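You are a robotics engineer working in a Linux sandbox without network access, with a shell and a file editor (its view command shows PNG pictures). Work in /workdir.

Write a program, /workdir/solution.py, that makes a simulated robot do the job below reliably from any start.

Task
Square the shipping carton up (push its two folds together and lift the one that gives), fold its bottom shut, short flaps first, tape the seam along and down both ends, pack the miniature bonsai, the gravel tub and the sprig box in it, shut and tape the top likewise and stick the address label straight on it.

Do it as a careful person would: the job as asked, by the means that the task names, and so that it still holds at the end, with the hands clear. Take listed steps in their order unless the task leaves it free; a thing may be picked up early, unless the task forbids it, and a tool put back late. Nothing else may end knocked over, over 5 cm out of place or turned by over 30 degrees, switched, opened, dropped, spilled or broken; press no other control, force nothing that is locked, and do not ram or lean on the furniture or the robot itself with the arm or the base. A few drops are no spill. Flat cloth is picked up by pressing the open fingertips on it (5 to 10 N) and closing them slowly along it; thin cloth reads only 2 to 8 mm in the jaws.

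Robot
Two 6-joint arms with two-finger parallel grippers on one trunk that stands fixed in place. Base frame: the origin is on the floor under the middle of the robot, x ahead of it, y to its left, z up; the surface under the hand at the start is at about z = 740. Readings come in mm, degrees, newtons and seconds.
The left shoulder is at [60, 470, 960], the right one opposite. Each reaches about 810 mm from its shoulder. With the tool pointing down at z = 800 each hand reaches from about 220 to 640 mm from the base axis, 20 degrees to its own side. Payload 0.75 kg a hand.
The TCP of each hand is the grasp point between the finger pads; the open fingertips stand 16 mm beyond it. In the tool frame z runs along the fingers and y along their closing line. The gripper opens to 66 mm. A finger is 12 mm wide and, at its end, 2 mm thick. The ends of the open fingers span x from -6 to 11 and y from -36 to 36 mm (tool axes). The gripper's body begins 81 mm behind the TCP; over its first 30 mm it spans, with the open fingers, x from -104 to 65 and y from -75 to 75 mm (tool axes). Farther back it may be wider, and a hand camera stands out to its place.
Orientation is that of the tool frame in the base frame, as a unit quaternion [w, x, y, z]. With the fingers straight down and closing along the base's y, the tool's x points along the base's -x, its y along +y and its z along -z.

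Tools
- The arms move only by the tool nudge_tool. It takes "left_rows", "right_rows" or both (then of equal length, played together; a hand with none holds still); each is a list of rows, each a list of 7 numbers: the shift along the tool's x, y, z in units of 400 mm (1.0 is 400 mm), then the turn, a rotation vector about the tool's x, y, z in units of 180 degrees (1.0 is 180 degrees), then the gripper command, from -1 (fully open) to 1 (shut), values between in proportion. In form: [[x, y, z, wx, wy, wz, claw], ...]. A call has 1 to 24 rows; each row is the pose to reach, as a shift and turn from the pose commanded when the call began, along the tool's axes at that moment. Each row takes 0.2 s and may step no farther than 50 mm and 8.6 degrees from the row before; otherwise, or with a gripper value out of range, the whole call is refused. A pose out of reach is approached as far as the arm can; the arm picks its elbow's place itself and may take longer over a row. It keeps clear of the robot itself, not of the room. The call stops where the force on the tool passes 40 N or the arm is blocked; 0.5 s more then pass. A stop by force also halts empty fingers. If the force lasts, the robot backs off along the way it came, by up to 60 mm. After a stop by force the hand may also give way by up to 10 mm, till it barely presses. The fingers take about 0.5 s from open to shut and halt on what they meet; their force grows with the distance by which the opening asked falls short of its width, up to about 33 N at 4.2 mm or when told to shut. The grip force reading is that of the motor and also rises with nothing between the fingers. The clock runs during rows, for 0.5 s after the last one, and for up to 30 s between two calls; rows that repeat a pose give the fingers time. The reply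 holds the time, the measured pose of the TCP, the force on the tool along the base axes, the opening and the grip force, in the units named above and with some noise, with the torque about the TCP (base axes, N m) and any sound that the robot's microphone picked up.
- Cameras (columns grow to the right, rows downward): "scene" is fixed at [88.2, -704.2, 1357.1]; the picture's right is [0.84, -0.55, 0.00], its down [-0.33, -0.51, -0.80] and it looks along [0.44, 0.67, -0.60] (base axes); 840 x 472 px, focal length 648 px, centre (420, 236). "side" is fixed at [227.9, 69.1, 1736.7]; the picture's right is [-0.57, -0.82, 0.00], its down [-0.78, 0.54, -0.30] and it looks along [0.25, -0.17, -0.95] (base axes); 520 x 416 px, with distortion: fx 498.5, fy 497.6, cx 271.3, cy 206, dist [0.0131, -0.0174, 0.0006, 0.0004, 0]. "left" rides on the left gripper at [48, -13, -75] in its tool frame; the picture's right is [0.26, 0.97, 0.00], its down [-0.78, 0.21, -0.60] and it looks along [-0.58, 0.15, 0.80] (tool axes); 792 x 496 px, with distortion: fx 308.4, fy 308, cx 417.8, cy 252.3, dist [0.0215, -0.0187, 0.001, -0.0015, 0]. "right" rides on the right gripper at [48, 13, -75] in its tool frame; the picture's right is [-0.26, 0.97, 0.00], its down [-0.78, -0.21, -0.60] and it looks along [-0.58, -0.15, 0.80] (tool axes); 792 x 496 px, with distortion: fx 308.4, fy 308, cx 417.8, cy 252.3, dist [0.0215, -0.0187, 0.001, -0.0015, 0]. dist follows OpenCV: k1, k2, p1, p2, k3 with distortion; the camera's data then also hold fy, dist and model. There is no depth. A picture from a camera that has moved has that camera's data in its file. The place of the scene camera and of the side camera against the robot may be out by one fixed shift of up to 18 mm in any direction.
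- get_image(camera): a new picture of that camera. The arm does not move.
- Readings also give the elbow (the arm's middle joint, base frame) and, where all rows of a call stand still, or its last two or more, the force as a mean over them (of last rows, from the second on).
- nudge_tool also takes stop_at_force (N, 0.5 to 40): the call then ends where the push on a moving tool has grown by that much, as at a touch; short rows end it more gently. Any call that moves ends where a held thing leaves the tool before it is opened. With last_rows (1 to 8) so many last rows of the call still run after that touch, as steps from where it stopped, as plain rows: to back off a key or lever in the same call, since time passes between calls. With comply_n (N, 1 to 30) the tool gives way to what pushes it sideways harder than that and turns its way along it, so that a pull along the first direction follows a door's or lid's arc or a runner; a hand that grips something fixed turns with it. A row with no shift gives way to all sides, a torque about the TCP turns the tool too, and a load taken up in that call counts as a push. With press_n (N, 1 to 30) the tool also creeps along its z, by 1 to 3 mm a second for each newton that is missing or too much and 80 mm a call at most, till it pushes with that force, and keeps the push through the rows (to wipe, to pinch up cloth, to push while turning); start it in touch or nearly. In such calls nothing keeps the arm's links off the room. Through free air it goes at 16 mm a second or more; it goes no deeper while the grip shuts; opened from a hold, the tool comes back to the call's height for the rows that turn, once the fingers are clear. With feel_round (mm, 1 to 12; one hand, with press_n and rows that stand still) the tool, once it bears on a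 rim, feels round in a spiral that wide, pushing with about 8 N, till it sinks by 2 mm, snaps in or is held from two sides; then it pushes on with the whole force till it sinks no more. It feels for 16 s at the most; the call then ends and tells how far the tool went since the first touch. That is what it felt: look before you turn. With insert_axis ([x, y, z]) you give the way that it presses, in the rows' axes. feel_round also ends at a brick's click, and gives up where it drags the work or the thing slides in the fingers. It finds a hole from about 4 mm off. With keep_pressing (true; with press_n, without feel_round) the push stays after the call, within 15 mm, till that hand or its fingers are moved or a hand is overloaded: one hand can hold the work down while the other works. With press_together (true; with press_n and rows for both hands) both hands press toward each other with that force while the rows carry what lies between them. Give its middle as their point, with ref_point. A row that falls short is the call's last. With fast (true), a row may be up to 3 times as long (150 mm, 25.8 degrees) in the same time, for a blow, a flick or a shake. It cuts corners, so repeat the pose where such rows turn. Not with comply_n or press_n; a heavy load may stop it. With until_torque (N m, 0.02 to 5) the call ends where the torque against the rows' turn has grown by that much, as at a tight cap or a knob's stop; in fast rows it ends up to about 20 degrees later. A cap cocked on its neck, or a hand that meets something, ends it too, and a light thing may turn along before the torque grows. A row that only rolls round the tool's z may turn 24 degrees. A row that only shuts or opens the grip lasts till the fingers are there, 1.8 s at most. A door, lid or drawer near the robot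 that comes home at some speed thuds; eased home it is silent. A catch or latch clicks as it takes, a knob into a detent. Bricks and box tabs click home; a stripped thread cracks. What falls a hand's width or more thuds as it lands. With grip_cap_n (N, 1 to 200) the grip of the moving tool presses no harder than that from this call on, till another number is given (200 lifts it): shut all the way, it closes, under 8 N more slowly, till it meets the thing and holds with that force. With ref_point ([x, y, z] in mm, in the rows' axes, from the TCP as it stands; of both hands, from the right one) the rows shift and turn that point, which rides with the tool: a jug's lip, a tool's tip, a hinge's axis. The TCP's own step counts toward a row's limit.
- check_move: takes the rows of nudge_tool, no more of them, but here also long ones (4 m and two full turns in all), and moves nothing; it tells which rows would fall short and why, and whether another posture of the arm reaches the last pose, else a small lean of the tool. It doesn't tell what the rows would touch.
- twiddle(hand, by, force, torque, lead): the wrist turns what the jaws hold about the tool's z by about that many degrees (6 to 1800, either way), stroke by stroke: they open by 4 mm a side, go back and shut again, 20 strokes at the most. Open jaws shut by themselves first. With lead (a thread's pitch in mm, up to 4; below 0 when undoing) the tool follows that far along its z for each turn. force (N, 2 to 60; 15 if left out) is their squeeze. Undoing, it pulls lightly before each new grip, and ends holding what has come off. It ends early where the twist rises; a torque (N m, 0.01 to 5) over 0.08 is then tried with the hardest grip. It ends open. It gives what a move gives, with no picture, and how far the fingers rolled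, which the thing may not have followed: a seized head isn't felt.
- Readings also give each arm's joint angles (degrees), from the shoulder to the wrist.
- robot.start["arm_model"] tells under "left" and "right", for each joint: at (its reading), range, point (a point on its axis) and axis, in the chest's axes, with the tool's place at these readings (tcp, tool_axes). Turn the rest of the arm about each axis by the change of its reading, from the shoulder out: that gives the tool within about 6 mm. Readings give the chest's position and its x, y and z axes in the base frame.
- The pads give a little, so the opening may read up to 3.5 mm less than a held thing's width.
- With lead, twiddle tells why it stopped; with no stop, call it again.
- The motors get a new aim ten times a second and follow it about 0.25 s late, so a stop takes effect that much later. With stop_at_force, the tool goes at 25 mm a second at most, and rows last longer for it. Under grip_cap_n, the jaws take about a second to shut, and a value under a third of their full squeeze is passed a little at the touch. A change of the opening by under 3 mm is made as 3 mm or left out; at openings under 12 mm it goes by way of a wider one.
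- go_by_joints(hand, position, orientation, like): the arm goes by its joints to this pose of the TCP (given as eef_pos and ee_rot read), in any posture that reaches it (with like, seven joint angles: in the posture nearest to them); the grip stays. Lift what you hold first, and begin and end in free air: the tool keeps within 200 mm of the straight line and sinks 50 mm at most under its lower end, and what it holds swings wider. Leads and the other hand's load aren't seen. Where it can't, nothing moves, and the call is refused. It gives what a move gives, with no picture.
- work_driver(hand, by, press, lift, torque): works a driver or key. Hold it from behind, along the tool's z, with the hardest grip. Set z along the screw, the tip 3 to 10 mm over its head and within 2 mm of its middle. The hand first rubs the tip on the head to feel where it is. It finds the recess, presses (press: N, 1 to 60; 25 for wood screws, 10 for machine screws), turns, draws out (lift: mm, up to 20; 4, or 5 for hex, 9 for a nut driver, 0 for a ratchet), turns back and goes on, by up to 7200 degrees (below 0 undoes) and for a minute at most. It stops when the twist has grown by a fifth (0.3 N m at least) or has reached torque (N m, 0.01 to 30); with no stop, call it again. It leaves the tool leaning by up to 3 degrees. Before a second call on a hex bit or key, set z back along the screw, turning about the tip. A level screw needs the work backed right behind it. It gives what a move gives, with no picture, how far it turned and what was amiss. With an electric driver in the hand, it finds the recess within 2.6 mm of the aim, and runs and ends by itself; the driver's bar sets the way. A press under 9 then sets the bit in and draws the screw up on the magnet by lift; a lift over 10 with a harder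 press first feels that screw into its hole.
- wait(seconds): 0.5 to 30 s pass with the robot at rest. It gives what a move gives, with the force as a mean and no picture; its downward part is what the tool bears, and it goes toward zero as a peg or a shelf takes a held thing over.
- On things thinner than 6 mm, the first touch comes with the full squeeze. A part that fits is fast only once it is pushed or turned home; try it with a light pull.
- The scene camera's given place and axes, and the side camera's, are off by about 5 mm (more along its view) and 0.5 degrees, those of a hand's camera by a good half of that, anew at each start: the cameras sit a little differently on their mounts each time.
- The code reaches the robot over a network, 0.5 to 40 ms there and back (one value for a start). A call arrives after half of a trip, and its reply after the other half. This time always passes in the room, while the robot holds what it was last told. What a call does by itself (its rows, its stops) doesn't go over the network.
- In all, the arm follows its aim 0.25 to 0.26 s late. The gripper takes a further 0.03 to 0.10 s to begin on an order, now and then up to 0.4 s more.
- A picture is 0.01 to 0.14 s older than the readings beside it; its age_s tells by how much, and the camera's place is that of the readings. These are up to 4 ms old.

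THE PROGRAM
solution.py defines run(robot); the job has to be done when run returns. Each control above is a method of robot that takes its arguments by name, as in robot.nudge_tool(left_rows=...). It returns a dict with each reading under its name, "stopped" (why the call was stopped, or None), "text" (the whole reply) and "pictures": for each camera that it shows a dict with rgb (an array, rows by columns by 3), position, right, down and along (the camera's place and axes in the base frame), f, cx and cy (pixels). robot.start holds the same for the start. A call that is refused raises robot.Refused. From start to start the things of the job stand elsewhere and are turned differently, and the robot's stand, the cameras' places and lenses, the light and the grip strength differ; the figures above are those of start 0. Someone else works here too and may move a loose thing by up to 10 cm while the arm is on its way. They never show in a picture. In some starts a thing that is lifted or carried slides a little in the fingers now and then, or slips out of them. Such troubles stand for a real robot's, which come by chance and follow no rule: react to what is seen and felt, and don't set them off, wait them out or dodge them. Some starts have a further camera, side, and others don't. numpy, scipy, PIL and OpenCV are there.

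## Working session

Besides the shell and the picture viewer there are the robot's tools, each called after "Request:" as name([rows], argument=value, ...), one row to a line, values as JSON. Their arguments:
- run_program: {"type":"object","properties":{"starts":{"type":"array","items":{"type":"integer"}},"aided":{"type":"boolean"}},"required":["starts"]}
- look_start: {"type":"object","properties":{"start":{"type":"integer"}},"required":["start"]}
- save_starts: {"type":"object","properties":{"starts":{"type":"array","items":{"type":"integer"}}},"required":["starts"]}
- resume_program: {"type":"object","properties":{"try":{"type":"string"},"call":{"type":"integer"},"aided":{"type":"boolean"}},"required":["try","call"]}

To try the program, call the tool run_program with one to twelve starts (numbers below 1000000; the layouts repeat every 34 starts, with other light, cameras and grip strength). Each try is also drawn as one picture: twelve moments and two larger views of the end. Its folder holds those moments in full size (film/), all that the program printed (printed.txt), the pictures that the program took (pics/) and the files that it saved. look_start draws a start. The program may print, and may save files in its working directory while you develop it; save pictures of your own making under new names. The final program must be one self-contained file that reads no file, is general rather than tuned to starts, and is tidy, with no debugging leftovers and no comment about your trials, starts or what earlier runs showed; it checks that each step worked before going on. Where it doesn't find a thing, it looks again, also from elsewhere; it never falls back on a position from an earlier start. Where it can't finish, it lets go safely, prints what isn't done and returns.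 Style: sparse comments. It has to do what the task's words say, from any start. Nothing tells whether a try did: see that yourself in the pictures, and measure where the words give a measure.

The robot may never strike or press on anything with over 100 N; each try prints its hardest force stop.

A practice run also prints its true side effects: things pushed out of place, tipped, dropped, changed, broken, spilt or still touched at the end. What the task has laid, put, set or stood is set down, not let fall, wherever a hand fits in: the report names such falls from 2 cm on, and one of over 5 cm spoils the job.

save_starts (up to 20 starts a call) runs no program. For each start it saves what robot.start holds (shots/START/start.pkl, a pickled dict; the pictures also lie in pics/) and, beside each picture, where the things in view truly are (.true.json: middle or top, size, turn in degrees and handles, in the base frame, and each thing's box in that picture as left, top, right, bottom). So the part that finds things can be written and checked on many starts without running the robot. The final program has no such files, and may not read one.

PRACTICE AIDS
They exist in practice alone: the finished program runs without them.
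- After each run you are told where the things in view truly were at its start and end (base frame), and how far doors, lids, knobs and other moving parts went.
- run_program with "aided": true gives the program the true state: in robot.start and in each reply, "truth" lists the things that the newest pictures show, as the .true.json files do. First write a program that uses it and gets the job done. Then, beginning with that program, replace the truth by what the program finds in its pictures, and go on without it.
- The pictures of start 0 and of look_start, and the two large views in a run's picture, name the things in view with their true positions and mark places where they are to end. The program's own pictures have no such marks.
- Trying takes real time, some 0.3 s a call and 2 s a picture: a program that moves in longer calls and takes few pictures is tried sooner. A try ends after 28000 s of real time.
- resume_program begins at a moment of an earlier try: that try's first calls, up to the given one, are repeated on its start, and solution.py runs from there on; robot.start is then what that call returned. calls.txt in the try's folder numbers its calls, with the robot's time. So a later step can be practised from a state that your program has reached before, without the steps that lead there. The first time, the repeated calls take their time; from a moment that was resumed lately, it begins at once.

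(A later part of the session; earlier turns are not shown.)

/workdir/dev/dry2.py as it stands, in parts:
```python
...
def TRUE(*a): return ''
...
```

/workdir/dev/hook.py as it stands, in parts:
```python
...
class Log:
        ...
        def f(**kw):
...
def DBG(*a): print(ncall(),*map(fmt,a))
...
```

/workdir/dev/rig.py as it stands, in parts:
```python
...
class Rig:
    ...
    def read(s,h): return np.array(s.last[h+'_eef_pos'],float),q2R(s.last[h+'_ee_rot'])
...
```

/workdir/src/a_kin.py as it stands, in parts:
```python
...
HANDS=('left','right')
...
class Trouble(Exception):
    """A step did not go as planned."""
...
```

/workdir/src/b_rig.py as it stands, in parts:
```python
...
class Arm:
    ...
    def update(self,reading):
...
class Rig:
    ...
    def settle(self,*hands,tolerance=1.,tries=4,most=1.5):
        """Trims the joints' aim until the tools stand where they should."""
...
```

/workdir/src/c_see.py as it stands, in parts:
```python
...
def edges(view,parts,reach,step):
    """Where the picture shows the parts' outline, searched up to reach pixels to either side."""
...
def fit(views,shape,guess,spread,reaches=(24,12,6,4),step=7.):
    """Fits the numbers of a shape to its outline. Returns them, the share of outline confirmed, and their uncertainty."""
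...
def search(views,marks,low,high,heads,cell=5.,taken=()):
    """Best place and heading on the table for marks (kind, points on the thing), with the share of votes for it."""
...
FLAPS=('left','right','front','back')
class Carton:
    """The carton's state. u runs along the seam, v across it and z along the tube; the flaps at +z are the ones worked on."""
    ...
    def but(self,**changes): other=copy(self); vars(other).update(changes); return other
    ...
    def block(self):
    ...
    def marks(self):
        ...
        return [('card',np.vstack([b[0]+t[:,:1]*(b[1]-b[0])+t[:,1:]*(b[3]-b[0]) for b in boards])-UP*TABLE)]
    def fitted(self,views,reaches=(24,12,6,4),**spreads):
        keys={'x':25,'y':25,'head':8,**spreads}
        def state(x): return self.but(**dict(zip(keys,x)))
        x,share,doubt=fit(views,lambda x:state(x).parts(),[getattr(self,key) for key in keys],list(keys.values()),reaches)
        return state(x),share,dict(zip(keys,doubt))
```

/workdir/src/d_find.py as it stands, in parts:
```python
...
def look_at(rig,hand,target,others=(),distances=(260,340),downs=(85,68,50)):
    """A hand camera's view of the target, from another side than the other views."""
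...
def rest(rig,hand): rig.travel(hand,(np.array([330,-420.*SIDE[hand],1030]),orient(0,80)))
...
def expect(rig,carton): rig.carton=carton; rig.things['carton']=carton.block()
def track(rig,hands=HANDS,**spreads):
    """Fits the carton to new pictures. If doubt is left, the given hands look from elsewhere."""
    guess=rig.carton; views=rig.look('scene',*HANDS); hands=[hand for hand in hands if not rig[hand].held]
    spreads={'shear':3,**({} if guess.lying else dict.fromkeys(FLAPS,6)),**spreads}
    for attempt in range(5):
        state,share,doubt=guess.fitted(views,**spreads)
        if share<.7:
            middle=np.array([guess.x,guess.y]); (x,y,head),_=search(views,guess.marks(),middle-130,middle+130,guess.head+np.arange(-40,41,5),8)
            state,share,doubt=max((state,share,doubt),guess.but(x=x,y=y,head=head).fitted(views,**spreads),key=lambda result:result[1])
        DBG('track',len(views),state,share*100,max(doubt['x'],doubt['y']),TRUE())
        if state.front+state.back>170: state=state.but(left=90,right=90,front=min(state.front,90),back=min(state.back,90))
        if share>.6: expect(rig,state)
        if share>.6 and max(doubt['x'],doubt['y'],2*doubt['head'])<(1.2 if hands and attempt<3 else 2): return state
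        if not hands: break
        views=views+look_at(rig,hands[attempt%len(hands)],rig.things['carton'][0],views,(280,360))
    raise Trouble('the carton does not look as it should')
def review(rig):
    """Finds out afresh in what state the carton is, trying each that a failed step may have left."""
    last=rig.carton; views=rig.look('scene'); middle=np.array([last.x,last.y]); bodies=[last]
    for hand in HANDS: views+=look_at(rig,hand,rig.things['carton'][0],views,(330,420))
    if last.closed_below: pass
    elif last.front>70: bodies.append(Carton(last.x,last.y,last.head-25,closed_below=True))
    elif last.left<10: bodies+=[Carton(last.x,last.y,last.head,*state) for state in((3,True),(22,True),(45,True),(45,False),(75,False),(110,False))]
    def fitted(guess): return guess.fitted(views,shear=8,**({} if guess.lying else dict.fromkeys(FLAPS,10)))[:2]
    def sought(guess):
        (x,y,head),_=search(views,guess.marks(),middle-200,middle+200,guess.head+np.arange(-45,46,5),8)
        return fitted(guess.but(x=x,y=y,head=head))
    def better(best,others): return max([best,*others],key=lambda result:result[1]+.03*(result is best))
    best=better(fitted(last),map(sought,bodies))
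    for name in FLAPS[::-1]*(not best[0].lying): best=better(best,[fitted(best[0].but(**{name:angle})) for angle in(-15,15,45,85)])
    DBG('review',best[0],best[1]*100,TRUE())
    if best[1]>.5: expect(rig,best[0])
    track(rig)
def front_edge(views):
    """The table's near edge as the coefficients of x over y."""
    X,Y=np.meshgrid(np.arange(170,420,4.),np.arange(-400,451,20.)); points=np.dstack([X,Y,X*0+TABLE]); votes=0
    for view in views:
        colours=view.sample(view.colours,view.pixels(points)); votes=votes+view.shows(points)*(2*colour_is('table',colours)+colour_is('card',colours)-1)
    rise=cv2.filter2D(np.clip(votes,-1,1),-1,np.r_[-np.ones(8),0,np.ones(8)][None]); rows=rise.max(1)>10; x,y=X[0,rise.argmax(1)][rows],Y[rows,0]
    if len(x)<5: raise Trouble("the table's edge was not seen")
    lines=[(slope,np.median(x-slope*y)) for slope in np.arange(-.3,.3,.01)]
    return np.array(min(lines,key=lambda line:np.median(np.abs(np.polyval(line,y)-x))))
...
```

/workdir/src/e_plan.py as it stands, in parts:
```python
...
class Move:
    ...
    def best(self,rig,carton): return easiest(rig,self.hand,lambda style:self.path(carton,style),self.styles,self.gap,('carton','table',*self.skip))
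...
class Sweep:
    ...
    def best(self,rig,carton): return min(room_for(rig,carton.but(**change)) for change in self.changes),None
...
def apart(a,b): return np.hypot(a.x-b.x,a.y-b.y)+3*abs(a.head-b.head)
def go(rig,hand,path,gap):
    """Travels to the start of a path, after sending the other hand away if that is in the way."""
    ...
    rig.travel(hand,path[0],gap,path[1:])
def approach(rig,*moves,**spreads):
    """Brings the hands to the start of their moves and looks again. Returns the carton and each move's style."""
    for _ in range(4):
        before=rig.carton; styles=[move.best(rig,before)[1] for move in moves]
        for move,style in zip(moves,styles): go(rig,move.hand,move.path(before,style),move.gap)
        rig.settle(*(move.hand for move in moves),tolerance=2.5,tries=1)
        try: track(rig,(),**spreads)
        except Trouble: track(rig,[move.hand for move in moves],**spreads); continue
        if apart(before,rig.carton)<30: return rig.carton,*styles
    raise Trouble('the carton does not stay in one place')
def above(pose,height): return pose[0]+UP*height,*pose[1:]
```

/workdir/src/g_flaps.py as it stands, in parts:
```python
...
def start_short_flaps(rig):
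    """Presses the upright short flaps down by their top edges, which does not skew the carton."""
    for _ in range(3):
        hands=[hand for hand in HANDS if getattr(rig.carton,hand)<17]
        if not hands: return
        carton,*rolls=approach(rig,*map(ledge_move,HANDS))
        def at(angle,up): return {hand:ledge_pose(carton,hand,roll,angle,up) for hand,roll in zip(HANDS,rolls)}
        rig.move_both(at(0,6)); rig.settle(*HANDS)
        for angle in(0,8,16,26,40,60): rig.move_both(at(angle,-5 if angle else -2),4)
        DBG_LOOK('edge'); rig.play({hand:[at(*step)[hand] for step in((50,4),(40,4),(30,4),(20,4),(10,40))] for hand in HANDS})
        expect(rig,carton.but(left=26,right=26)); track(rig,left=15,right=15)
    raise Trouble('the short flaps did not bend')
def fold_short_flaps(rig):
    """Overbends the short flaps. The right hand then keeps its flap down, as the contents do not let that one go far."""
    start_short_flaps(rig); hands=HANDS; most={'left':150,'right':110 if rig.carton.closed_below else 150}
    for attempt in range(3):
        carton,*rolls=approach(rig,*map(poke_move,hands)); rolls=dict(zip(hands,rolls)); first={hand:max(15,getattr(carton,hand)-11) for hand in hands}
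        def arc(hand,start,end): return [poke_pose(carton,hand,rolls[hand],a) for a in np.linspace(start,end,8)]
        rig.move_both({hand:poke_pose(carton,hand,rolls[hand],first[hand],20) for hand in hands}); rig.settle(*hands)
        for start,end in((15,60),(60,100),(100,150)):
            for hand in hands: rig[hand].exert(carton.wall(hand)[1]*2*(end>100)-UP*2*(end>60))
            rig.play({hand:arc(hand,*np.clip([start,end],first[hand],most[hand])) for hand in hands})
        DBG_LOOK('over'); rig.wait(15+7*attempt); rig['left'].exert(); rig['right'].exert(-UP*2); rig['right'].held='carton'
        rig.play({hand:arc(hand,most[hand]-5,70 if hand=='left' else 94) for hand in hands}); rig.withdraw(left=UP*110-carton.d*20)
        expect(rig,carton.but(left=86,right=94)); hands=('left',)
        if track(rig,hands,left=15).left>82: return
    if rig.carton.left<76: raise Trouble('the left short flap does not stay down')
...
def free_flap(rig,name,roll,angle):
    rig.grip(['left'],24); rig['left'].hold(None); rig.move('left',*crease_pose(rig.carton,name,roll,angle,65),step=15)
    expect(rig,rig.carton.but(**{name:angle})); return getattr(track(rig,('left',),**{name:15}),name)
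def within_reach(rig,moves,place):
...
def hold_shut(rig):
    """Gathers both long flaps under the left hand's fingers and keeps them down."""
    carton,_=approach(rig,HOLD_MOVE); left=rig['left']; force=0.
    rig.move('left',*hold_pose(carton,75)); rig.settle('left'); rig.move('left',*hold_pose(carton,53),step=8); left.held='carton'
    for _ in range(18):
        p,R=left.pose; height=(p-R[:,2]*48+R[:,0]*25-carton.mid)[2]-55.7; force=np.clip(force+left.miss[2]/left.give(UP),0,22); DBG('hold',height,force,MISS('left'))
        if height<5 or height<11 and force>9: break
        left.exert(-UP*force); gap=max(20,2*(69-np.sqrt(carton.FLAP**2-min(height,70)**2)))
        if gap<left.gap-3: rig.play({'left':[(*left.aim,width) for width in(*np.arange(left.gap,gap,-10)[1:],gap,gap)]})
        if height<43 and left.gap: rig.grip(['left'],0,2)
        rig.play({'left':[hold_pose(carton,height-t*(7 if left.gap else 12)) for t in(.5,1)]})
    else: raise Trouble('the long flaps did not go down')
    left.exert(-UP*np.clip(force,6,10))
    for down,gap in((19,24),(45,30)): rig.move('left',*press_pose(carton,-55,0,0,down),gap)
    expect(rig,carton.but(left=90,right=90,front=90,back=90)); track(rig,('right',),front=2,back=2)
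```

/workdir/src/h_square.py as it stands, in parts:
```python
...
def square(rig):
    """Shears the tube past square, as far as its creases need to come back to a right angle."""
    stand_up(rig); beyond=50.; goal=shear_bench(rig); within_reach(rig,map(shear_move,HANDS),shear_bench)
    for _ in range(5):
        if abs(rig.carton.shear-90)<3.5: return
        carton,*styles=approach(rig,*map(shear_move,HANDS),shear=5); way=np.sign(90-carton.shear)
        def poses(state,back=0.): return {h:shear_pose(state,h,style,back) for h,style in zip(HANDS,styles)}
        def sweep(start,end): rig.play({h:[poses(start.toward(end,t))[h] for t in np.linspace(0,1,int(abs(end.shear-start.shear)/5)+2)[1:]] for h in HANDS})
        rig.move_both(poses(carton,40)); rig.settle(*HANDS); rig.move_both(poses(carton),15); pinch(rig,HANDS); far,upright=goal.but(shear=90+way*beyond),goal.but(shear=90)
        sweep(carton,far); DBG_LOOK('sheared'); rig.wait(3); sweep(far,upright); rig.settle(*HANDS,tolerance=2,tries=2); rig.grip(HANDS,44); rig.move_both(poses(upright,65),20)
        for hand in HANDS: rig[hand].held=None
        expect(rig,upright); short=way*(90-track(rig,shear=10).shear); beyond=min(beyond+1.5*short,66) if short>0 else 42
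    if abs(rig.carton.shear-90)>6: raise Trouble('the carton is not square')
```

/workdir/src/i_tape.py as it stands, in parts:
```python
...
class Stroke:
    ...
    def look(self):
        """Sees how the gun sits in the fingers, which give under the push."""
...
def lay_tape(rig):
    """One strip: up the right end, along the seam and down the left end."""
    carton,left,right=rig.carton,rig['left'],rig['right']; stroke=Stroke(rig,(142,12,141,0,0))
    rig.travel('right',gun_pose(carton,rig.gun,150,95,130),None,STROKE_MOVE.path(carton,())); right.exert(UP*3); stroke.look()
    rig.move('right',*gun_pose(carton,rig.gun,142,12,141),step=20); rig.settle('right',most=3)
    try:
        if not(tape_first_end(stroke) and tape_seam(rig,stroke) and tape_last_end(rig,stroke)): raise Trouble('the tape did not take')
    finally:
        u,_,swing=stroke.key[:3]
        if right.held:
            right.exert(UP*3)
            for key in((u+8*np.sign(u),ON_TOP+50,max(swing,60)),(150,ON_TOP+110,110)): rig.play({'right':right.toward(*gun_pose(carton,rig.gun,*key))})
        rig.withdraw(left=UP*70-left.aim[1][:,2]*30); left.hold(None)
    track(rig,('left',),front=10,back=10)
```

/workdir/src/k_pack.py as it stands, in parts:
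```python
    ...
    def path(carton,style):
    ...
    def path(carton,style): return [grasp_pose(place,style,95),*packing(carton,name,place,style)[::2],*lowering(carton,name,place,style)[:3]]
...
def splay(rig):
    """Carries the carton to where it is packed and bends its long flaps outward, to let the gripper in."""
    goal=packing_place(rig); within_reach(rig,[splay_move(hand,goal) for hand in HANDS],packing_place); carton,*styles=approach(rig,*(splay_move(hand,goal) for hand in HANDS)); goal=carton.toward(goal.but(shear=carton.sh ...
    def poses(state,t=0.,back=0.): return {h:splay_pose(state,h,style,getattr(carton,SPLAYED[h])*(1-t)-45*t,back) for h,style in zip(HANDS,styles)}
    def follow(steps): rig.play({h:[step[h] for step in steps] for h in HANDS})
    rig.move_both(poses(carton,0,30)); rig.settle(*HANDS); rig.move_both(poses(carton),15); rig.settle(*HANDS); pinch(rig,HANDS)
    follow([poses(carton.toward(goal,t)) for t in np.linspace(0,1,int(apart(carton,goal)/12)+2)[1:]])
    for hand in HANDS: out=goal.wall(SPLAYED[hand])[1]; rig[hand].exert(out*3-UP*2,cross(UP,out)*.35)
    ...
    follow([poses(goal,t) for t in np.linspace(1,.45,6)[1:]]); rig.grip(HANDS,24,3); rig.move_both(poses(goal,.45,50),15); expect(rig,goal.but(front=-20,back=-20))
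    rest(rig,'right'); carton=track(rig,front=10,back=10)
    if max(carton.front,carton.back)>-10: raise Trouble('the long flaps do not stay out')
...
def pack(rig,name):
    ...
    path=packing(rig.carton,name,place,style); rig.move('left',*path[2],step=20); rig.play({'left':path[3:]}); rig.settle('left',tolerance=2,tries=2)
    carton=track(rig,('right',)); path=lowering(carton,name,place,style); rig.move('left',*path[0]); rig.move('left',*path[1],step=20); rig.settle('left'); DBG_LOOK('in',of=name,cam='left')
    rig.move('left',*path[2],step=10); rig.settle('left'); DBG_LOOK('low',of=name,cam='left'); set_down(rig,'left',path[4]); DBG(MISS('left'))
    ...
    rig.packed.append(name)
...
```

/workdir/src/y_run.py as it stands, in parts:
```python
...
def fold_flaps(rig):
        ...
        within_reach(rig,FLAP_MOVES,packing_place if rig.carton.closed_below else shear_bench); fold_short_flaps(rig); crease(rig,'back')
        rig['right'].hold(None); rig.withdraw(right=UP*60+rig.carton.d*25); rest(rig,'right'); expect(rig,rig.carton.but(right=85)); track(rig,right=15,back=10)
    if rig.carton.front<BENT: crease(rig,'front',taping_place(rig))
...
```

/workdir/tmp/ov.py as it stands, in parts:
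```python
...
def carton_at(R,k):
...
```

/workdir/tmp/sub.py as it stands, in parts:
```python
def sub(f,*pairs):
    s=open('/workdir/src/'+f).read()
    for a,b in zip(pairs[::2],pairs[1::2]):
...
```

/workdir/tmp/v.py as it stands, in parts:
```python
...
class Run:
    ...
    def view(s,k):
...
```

View /workdir/tmp/m.png

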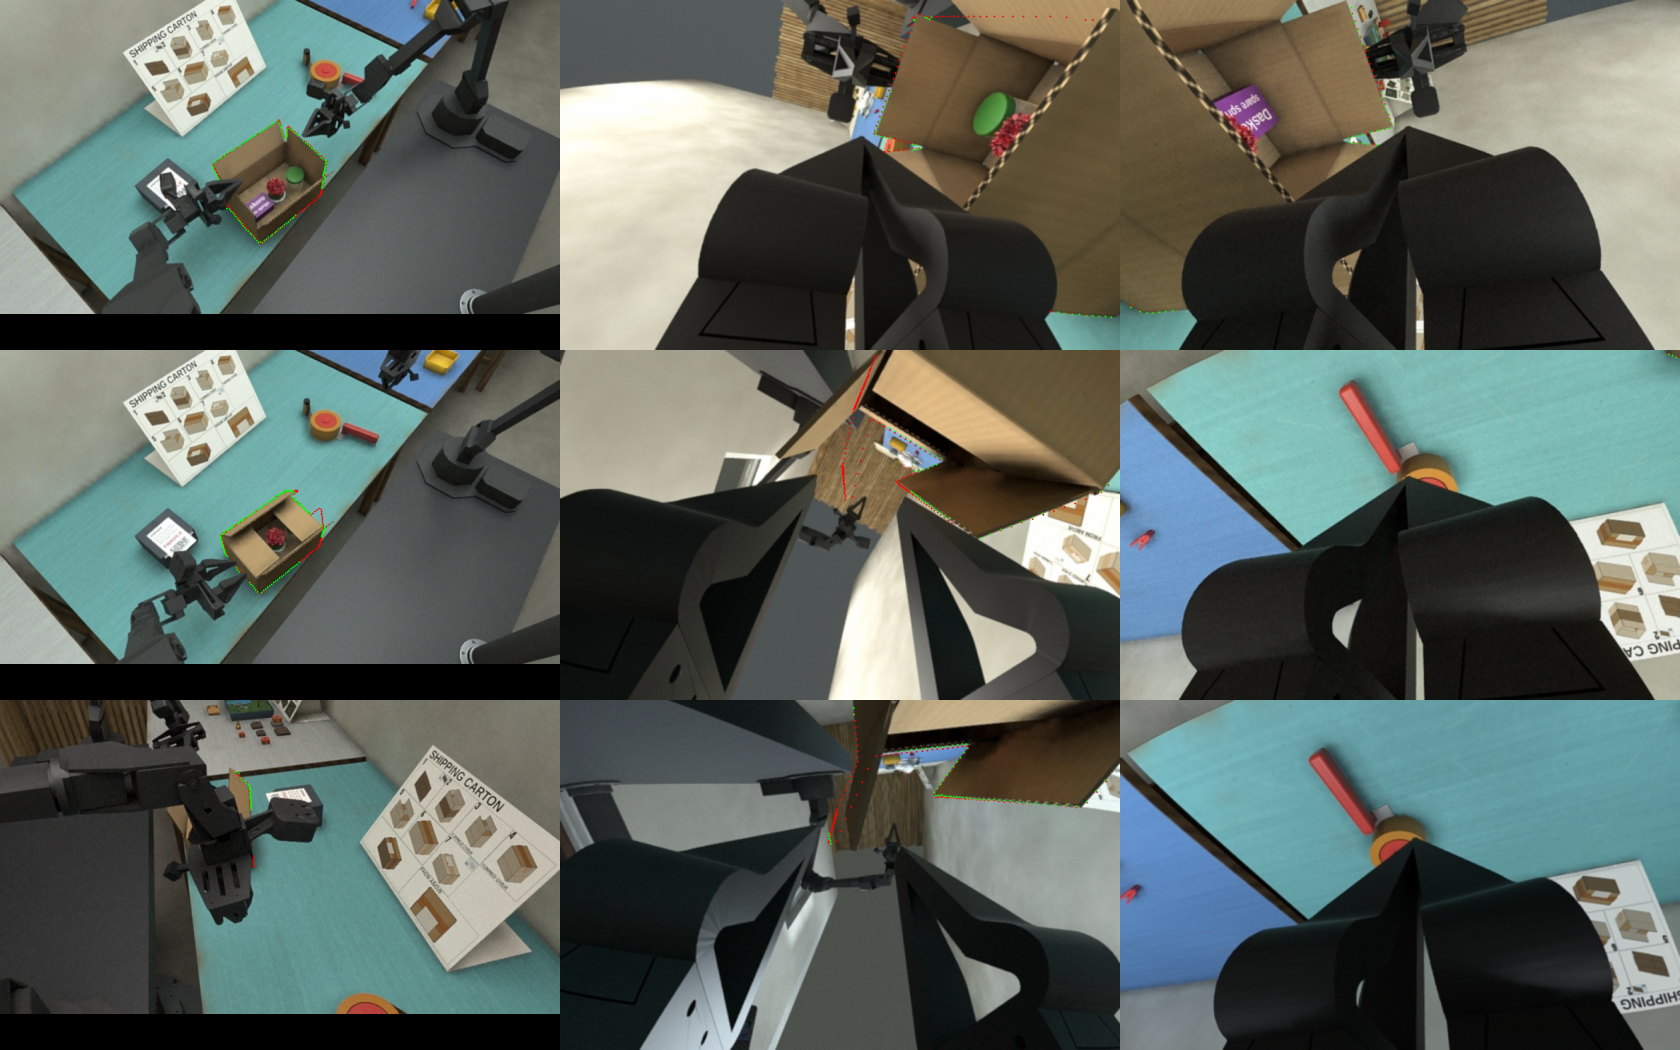

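```bash
cd /workdir && cat > tmp/ed.py <<'E'
import sys; sys.path.insert(0,'/workdir/tmp'); from sub import sub
def between(f,a,b,new):
    s=open('/workdir/src/'+f).read(); i=s.index(a); j=s.index(b,i) if b else len(s); open('/workdir/src/'+f,'w').write(s[:i]+new+s[j:])
between('c_see.py',"    def fitted(self,views",None,'''    def fitted(self,views,reaches,spreads):
        def state(x): return self.but(**dict(zip(spreads,x)))
        x,share,doubt=fit(views,lambda x:state(x).parts(),[getattr(self,key) for key in spreads],list(spreads.values()),reaches)
        return state(x),share,max(doubt[0],doubt[1],2*doubt[2])
    def support(self,views):
        """How much more of the outline is found than missed."""
        parts=self.parts()
        return sum(2*len(found)-expected for _,found,_,expected in(edges(view,parts,5,7.) for view in views))
    def matched(self,views,loose=(),place=25,shear=3):
        """The state that the views show, the share of its outline confirmed and its uncertainty. Only loose flaps may have moved."""
        spreads={'x':place,'y':place,'head':place/3,'shear':shear}; state=self.fitted(views,(24,12,6),spreads)[0]
        for name in loose:
            change=max((change for change in range(-110,111,5) if -35<getattr(self,name)+change<96),key=lambda change:state.but(**{name:getattr(self,name)+change}).support(views)-abs(change)**.5*1.5)
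            state=state.but(**{name:getattr(self,name)+change})
        state,share,doubt=state.fitted(views,(8,5,4),{**spreads,**dict.fromkeys(FLAPS*(not self.lying),2)})
        return state.but(**{name:getattr(self,name) for name in FLAPS if name not in loose}),share,doubt
    def sought(self,views,reach):
        middle=np.array([self.x,self.y]); (x,y,head),_=search(views,self.marks(),middle-reach,middle+reach,self.head+np.arange(-45,46,5),8)
        return self.but(x=x,y=y,head=head)
''')
between('d_find.py',"def track(","def front_edge",'''def track(rig,hands=HANDS,loose=(),place=25,shear=3):
    """Fits the carton to new pictures. If doubt is left, the given hands look from elsewhere."""
    guess=rig.carton; views=rig.look('scene',*HANDS); hands=[hand for hand in hands if not rig[hand].held]
    for attempt in range(5):
        state,share,doubt=guess.matched(views,loose,place,shear)
        if share<.7: state,share,doubt=max((state,share,doubt),guess.sought(views,130).matched(views,loose,25,shear),key=lambda result:result[1])
        DBG('track',len(views),state,share*100,doubt,TRUE())
        if state.front+state.back>165: state=state.but(**dict.fromkeys(FLAPS,90))
        if share>.6 and doubt<(3.5 if not hands else 1.2 if attempt<3 else 2): expect(rig,state); return state
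        if not hands: break
        if share>.6: rig.things['carton']=state.block()
        views=views+look_at(rig,hands[attempt%len(hands)],rig.things['carton'][0],views,(280,360))
    raise Trouble('the carton does not look as it should')
def review(rig):
    """Finds out afresh in what state the carton is, trying each that a failed step may have left."""
    last=rig.carton; views=rig.look('scene'); bodies=[last]
    for hand in HANDS*2: views+=look_at(rig,hand,rig.things['carton'][0],views,(330,420)); rest(rig,hand)
    if last.closed_below: pass
    elif last.front>70: bodies.append(Carton(last.x,last.y,last.head-25,closed_below=True))
    elif last.left<10: bodies+=[Carton(last.x,last.y,last.head,*state) for state in((3,True),(22,True),(45,True),(45,False),(75,False),(110,False))]
    states=[guess.matched(views,shear=8)[0] for guess in(last,*(body.sought(views,200) for body in bodies))]
    state=max(states,key=lambda state:state.support(views)+15*(state is states[0])); state,share,_=state.matched(views,FLAPS[::-1]*(not state.lying)); DBG('review',state,share*100,TRUE())
    if share<.6: raise Trouble('the carton is not in a state that is known')
    expect(rig,state.but(**dict.fromkeys(FLAPS*(state.front+state.back>165),90)))
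''')
between('e_plan.py',"def approach(","def above",'''def approach(rig,*moves):
    """Brings the hands to the start of their moves and looks again. Returns the carton and each move's style."""
    for attempt in range(5):
        before=rig.carton; styles=[move.best(rig,before)[1] for move in moves]
        for move,style in zip(moves,styles): go(rig,move.hand,move.path(before,style),move.gap)
        rig.settle(*(move.hand for move in moves),tolerance=2.5,tries=1)
        try: track(rig,(),place=3,shear=2)
        except Trouble:
            if attempt<2: track(rig); continue
        if apart(before,rig.carton)<30: return rig.carton,*styles
    raise Trouble('the carton does not stay in one place')
''')
sub('g_flaps.py',"track(rig,left=15,right=15)","track(rig,loose=HANDS)","track(rig,hands,left=15)","track(rig,hands,hands)","track(rig,('left',),**{name:15})","track(rig,('left',),(name,))",
"track(rig,('right',),front=2,back=2)","track(rig,('right',))")
sub('h_square.py',"approach(rig,*map(shear_move,HANDS),shear=5)","approach(rig,*map(shear_move,HANDS))")
sub('i_tape.py',"    track(rig,('left',),front=10,back=10)","    if track(rig,('left',),('front','back')).front<80: raise Trouble('the tape does not hold the flaps')")
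sub('k_pack.py',"track(rig,front=10,back=10)","track(rig,loose=('front','back'))")
sub('y_run.py',"track(rig,right=15,back=10)","track(rig)")
E
python3 tmp/ed.py; grep -n "track(" src/*.py | grep -o "track([^;]*" | sort | uniq -c
cat > tmp/bench.py <<'E'
from v import *
import re,time
from ov import carton_at
rng=np.random.default_rng(0)
for run in sys.argv[1:]:
    R=Run(run); prev=None; errs=[]; t=time.time()
    for i,l in enumerate(R.out):
        m=re.match(r'(\d+) track',l)
        if not m: continue
        k=int(m[1]); C,ks=carton_at(R,k)
        if C.lying: continue
        T={}
        for j in range(max(R.off+1,ks[0]-1),k+1): T.update(R.T(j))
        end='top' if C.closed_below else 'bottom'; swap={'front':'back','back':'front'} if C.closed_below else {}
        tr={f:T.get(f'{swap.get(f,f)} {end} flap',{}).get('now') for f in FLAPS}
        if any(v is None for v in tr.values()): continue
        changed=[f for f in FLAPS if prev and abs(prev[f]-tr[f])>12]; prev=tr
        if not changed or tr['front']>70: continue
        views=[R.view(j) for j in ks]; out=[]
        for off in(0,-20):
            G=C.but(x=C.x+3,y=C.y-3,**{f:tr[f]+off*(f in changed)+rng.normal()*1.5 for f in FLAPS})
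            S,share,doubt=G.matched(views,changed); out.append(' '.join('%s %.0f'%(f[0],getattr(S,f)-tr[f]) for f in changed)+' (%.0f %.1f d%.0f)'%(share*100,doubt,np.hypot(S.x-C.x,S.y-C.y)))
        print(run[-2:],k,len(ks),*out,sep=' | ')
    print('%.0f s'%(time.time()-t))
E
cd tmp; (python3 bench.py 091_start2 091_start3 091_start1 > d1.txt 2>&1 &); python3 bench.py 091_start7 091_start4; sleep 30; cat d1.txt
```

```text
      4 track(rig)
      1 track(rig,('left',),('front','back')).front<80: raise Trouble('the tape does not hold the flaps')
      1 track(rig,('left',),(name,)),name)
      2 track(rig,('right',))
      1 track(rig,('right',),shear=5)
      1 track(rig,(),place=3,shear=2)
      1 track(rig,(hand,))
      1 track(rig,hands,hands).left>82: return
      1 track(rig,hands=HANDS,loose=(),place=25,shear=3):
      1 track(rig,loose=('front','back'))
      1 track(rig,loose=HANDS)
      1 track(rig,shear=10).shear)
      1 track(rig,shear=20)
      1 track(rig,shear=6)
t7 | 232 | 3 | l 1 r 1 (97 0.8 d0) | l 2 r 1 (98 0.8 d0)
t7 | 252 | 3 | l 1 r -0 (92 0.5 d0) | l -22 r -1 (90 0.5 d0)
t7 | 276 | 3 | b 1 (93 0.5 d0) | b 1 (93 0.5 d0)
t7 | 304 | 3 | f 0 (91 0.5 d1) | f 0 (91 0.5 d1)
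t7 | 535 | 3 | l 0 r 1 f -0 b -0 (90 0.4 d0) | l 0 r 0 f -0 b -1 (90 0.4 d0)
t7 | 564 | 3 | f 26 b 1 (100 1.5 d0) | f 26 b 1 (99 1.5 d1)
t7 | 673 | 3 | l 2 r 2 (91 0.7 d0) | l 1 r 3 (92 0.7 d0)
t7 | 693 | 3 | l -44 r 1 (94 0.7 d1) | l -46 r -22 (89 0.9 d0)
t7 | 721 | 3 | b 1 (89 0.9 d1) | b 1 (91 0.8 d2)
t7 | 778 | 3 | b 0 (94 0.9 d0) | b -0 (94 0.9 d0)
t7 | 813 | 3 | b -0 (97 0.6 d0) | b -0 (96 0.6 d0)
t7 | 836 | 3 | b -16 (88 0.8 d1) | b -17 (89 0.8 d0)
t7 | 872 | 3 | b -0 (93 0.6 d0) | b -0 (93 0.6 d0)
36 s
t4 | 280 | 3 | l 2 r 0 (95 1.2 d0) | l 2 r 1 (97 1.1 d1)
t4 | 300 | 3 | l 1 r 1 (74 0.5 d1) | l -19 r 3 (77 0.5 d0)
t4 | 326 | 3 | b -2 (89 0.6 d1) | b 1 (86 0.6 d1)
t4 | 374 | 3 | f 0 (93 0.5 d0) | f 1 (93 0.5 d1)
t4 | 614 | 3 | l 0 r 2 f -0 b 1 (92 0.5 d0) | l 1 r -19 f 2 b 1 (87 0.5 d1)
t4 | 642 | 3 | f -3 b 0 (95 1.4 d0) | f 9 b 0 (93 1.4 d0)
t4 | 760 | 3 | l 1 r -0 (93 0.8 d1) | l 1 r -0 (93 0.8 d0)
t4 | 777 | 3 | l 1 r -0 (98 0.9 d1) | l -17 r -20 (98 0.9 d0)
t4 | 804 | 3 | b 1 (93 1.0 d1) | b 1 (93 1.0 d1)
t4 | 841 | 3 | f 4 (94 0.7 d1) | f 3 (95 0.7 d0)
28 s
```

```bash
cd /workdir && cat tmp/d1.txt | cut -c1-100 | awk '{printf "%s  ;; ", $0} NR%2==0{print ""}'; python3 - <<'E'
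import sys; sys.path.insert(0,'/workdir/tmp'); from sub import sub
sub('d_find.py',"""        if share>.6 and doubt<(3.5 if not hands else 1.2 if attempt<3 else 2): expect""","""        surprise=hands and attempt<2 and any(abs(getattr(state,name)-getattr(guess,name))>9 for name in loose)
        if share>.6 and not surprise and doubt<(3.5 if not hands else 1.2 if attempt<3 else 2): expect""")
E
./out 091_start8 . 200 | head -8; python3 tmp/v.py 091_start8 40 62; python3 tmp/v.py 091_start8 3 560 3 $(python3 tmp/v.py 091_start8 46 62 | tr -d 'a-z')
```

```text
t2 | 244 | 3 | l 1 r 1 (97 1.0 d0) | l 1 r 2 (94 1.0 d1)  ;; t2 | 264 | 3 | l 0 r 0 (92 0.5 d1) | l -23 r -0 (91 0.5 d1)  ;; 
t2 | 290 | 3 | b 0 (96 0.5 d0) | b 0 (97 0.5 d0)  ;; t2 | 322 | 3 | f -0 (99 0.4 d0) | f -0 (99 0.4 d0)  ;; 
t2 | 555 | 3 | l 1 r 1 f -1 b 6 (75 0.4 d0) | l 1 r -20 f -2 b 7 (73 0.4 d0)  ;; t2 | 584 | 3 | f 2 b 1 (97 4.6 d0) | f -3 b 1 (100 2.6 d1)  ;; 
t2 | 692 | 3 | l 1 r 2 (90 0.7 d0) | l 2 r 1 (91 0.7 d0)  ;; t2 | 710 | 3 | l -24 r -4 (92 0.9 d1) | l -21 r -22 (92 0.7 d1)  ;; 
t2 | 737 | 3 | b 0 (87 0.9 d0) | b -6 (79 0.9 d2)  ;; t2 | 902 | 3 | b -57 (90 1.0 d1) | b -15 (93 1.0 d0)  ;; 
t2 | 940 | 3 | b 0 (96 0.7 d0) | b -0 (97 0.7 d0)  ;; t2 | 964 | 3 | b -17 (93 1.0 d0) | b -18 (93 1.0 d0)  ;; 
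t2 | 1003 | 3 | b -0 (96 0.7 d0) | b -0 (96 0.7 d0)  ;; t2 | 1023 | 3 | b -19 (94 0.9 d0) | b -19 (94 0.9 d0)  ;; 
t2 | 1059 | 3 | b -0 (98 0.7 d0) | b -1 (97 0.7 d0)  ;; 39 s  ;; 
t3 | 326 | 3 | l 0 r 2 (91 1.0 d1) | l 0 r 2 (91 1.0 d1)  ;; t3 | 346 | 3 | l 1 r 1 (92 0.4 d0) | l -21 r -49 (91 0.4 d1)  ;; 
t3 | 372 | 3 | b 4 (96 0.5 d0) | b 5 (96 0.5 d0)  ;; t3 | 421 | 3 | f -0 (99 0.5 d0) | f -0 (99 0.5 d0)  ;; 
t3 | 847 | 3 | l -1 r -1 f -0 b -0 (85 0.4 d0) | l -1 r -20 f -0 b 1 (82 0.4 d0)  ;; t3 | 880 | 3 | f -1 b 0 (93 2.5 d0) | f -5 b -4 (78 2.3 d8)  ;; 
t3 | 1002 | 3 | l -1 r 1 (81 0.7 d0) | l -1 r -19 (80 0.8 d0)  ;; t3 | 1021 | 3 | l -28 r -4 (92 0.8 d1) | l -20 r -22 (92 0.8 d0)  ;; 
t3 | 1046 | 3 | b 1 (87 1.0 d1) | b -5 (85 1.0 d1)  ;; t3 | 1193 | 3 | f 0 (90 0.8 d1) | f 0 (91 0.7 d2)  ;; 
29 s  ;; t1 | 310 | 3 | l 1 r 3 (99 1.3 d0) | l 2 r 3 (95 1.0 d0)  ;; 
t1 | 332 | 3 | l 1 r -8 (92 0.5 d0) | l -22 r -4 (91 0.5 d0)  ;; t1 | 360 | 3 | b 4 (94 0.5 d1) | b 2 (90 0.7 d1)  ;; 
t1 | 395 | 3 | f 0 (97 0.5 d0) | f -0 (97 0.5 d0)  ;; t1 | 623 | 3 | l 1 r 2 f -1 b 0 (86 0.4 d1) | l 1 r -21 f -1 b 0 (85 0.4 d0)  ;; 
t1 | 670 | 3 | f 1 b 0 (92 0.9 d0) | f -11 b 0 (91 1.0 d0)  ;; t1 | 803 | 3 | l 1 r 2 (92 0.7 d1) | l 1 r 2 (89 0.8 d1)  ;; 
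t1 | 823 | 3 | l -77 r 0 (94 0.8 d1) | l -76 r -21 (95 0.7 d0)  ;; t1 | 851 | 3 | b -0 (91 0.6 d0) | b -0 (92 0.6 d1)  ;; 
t1 | 886 | 3 | f 0 (91 0.5 d0) | f 0 (91 0.5 d0)  ;; t1 | 947 | 3 | f -0 b -0 (96 0.5 d1) | f -0 b -0 (97 0.5 d1)  ;; 
31 s  ;; # runs/091_start8
== 0 find the things #0
48 share 93 <426,-168,-90.6 s2.0L 0,0,0,0> |T 420,-168 y-91 t0 lw2
56 leaflet=846,-163,-101 tape gun=612,-569,10 label=537,197,-62 sprig box=428,232,-81 gravel tub=316,-4.9,0 bonsai=503,26,0 0,306
== 1 make room for the carton #56
59 not found sprig box 448,157,50 0.5 448,157,50 0 3,3,3 |T 422,232,757 y98 t0
62 not found sprig box 508,102,10 0 508,102,10 0 1.1,1.1,1.4 |T 422,232,757 y98 t0
65 not found sprig box 558,312,-90 -5.5 558,312,-90 0 0.6,0.7,0.6 |T 422,232,757 y98 t0
40r 43r 45r 47r 50r 52l 54l 56l 58l 59s 61l 62s
```

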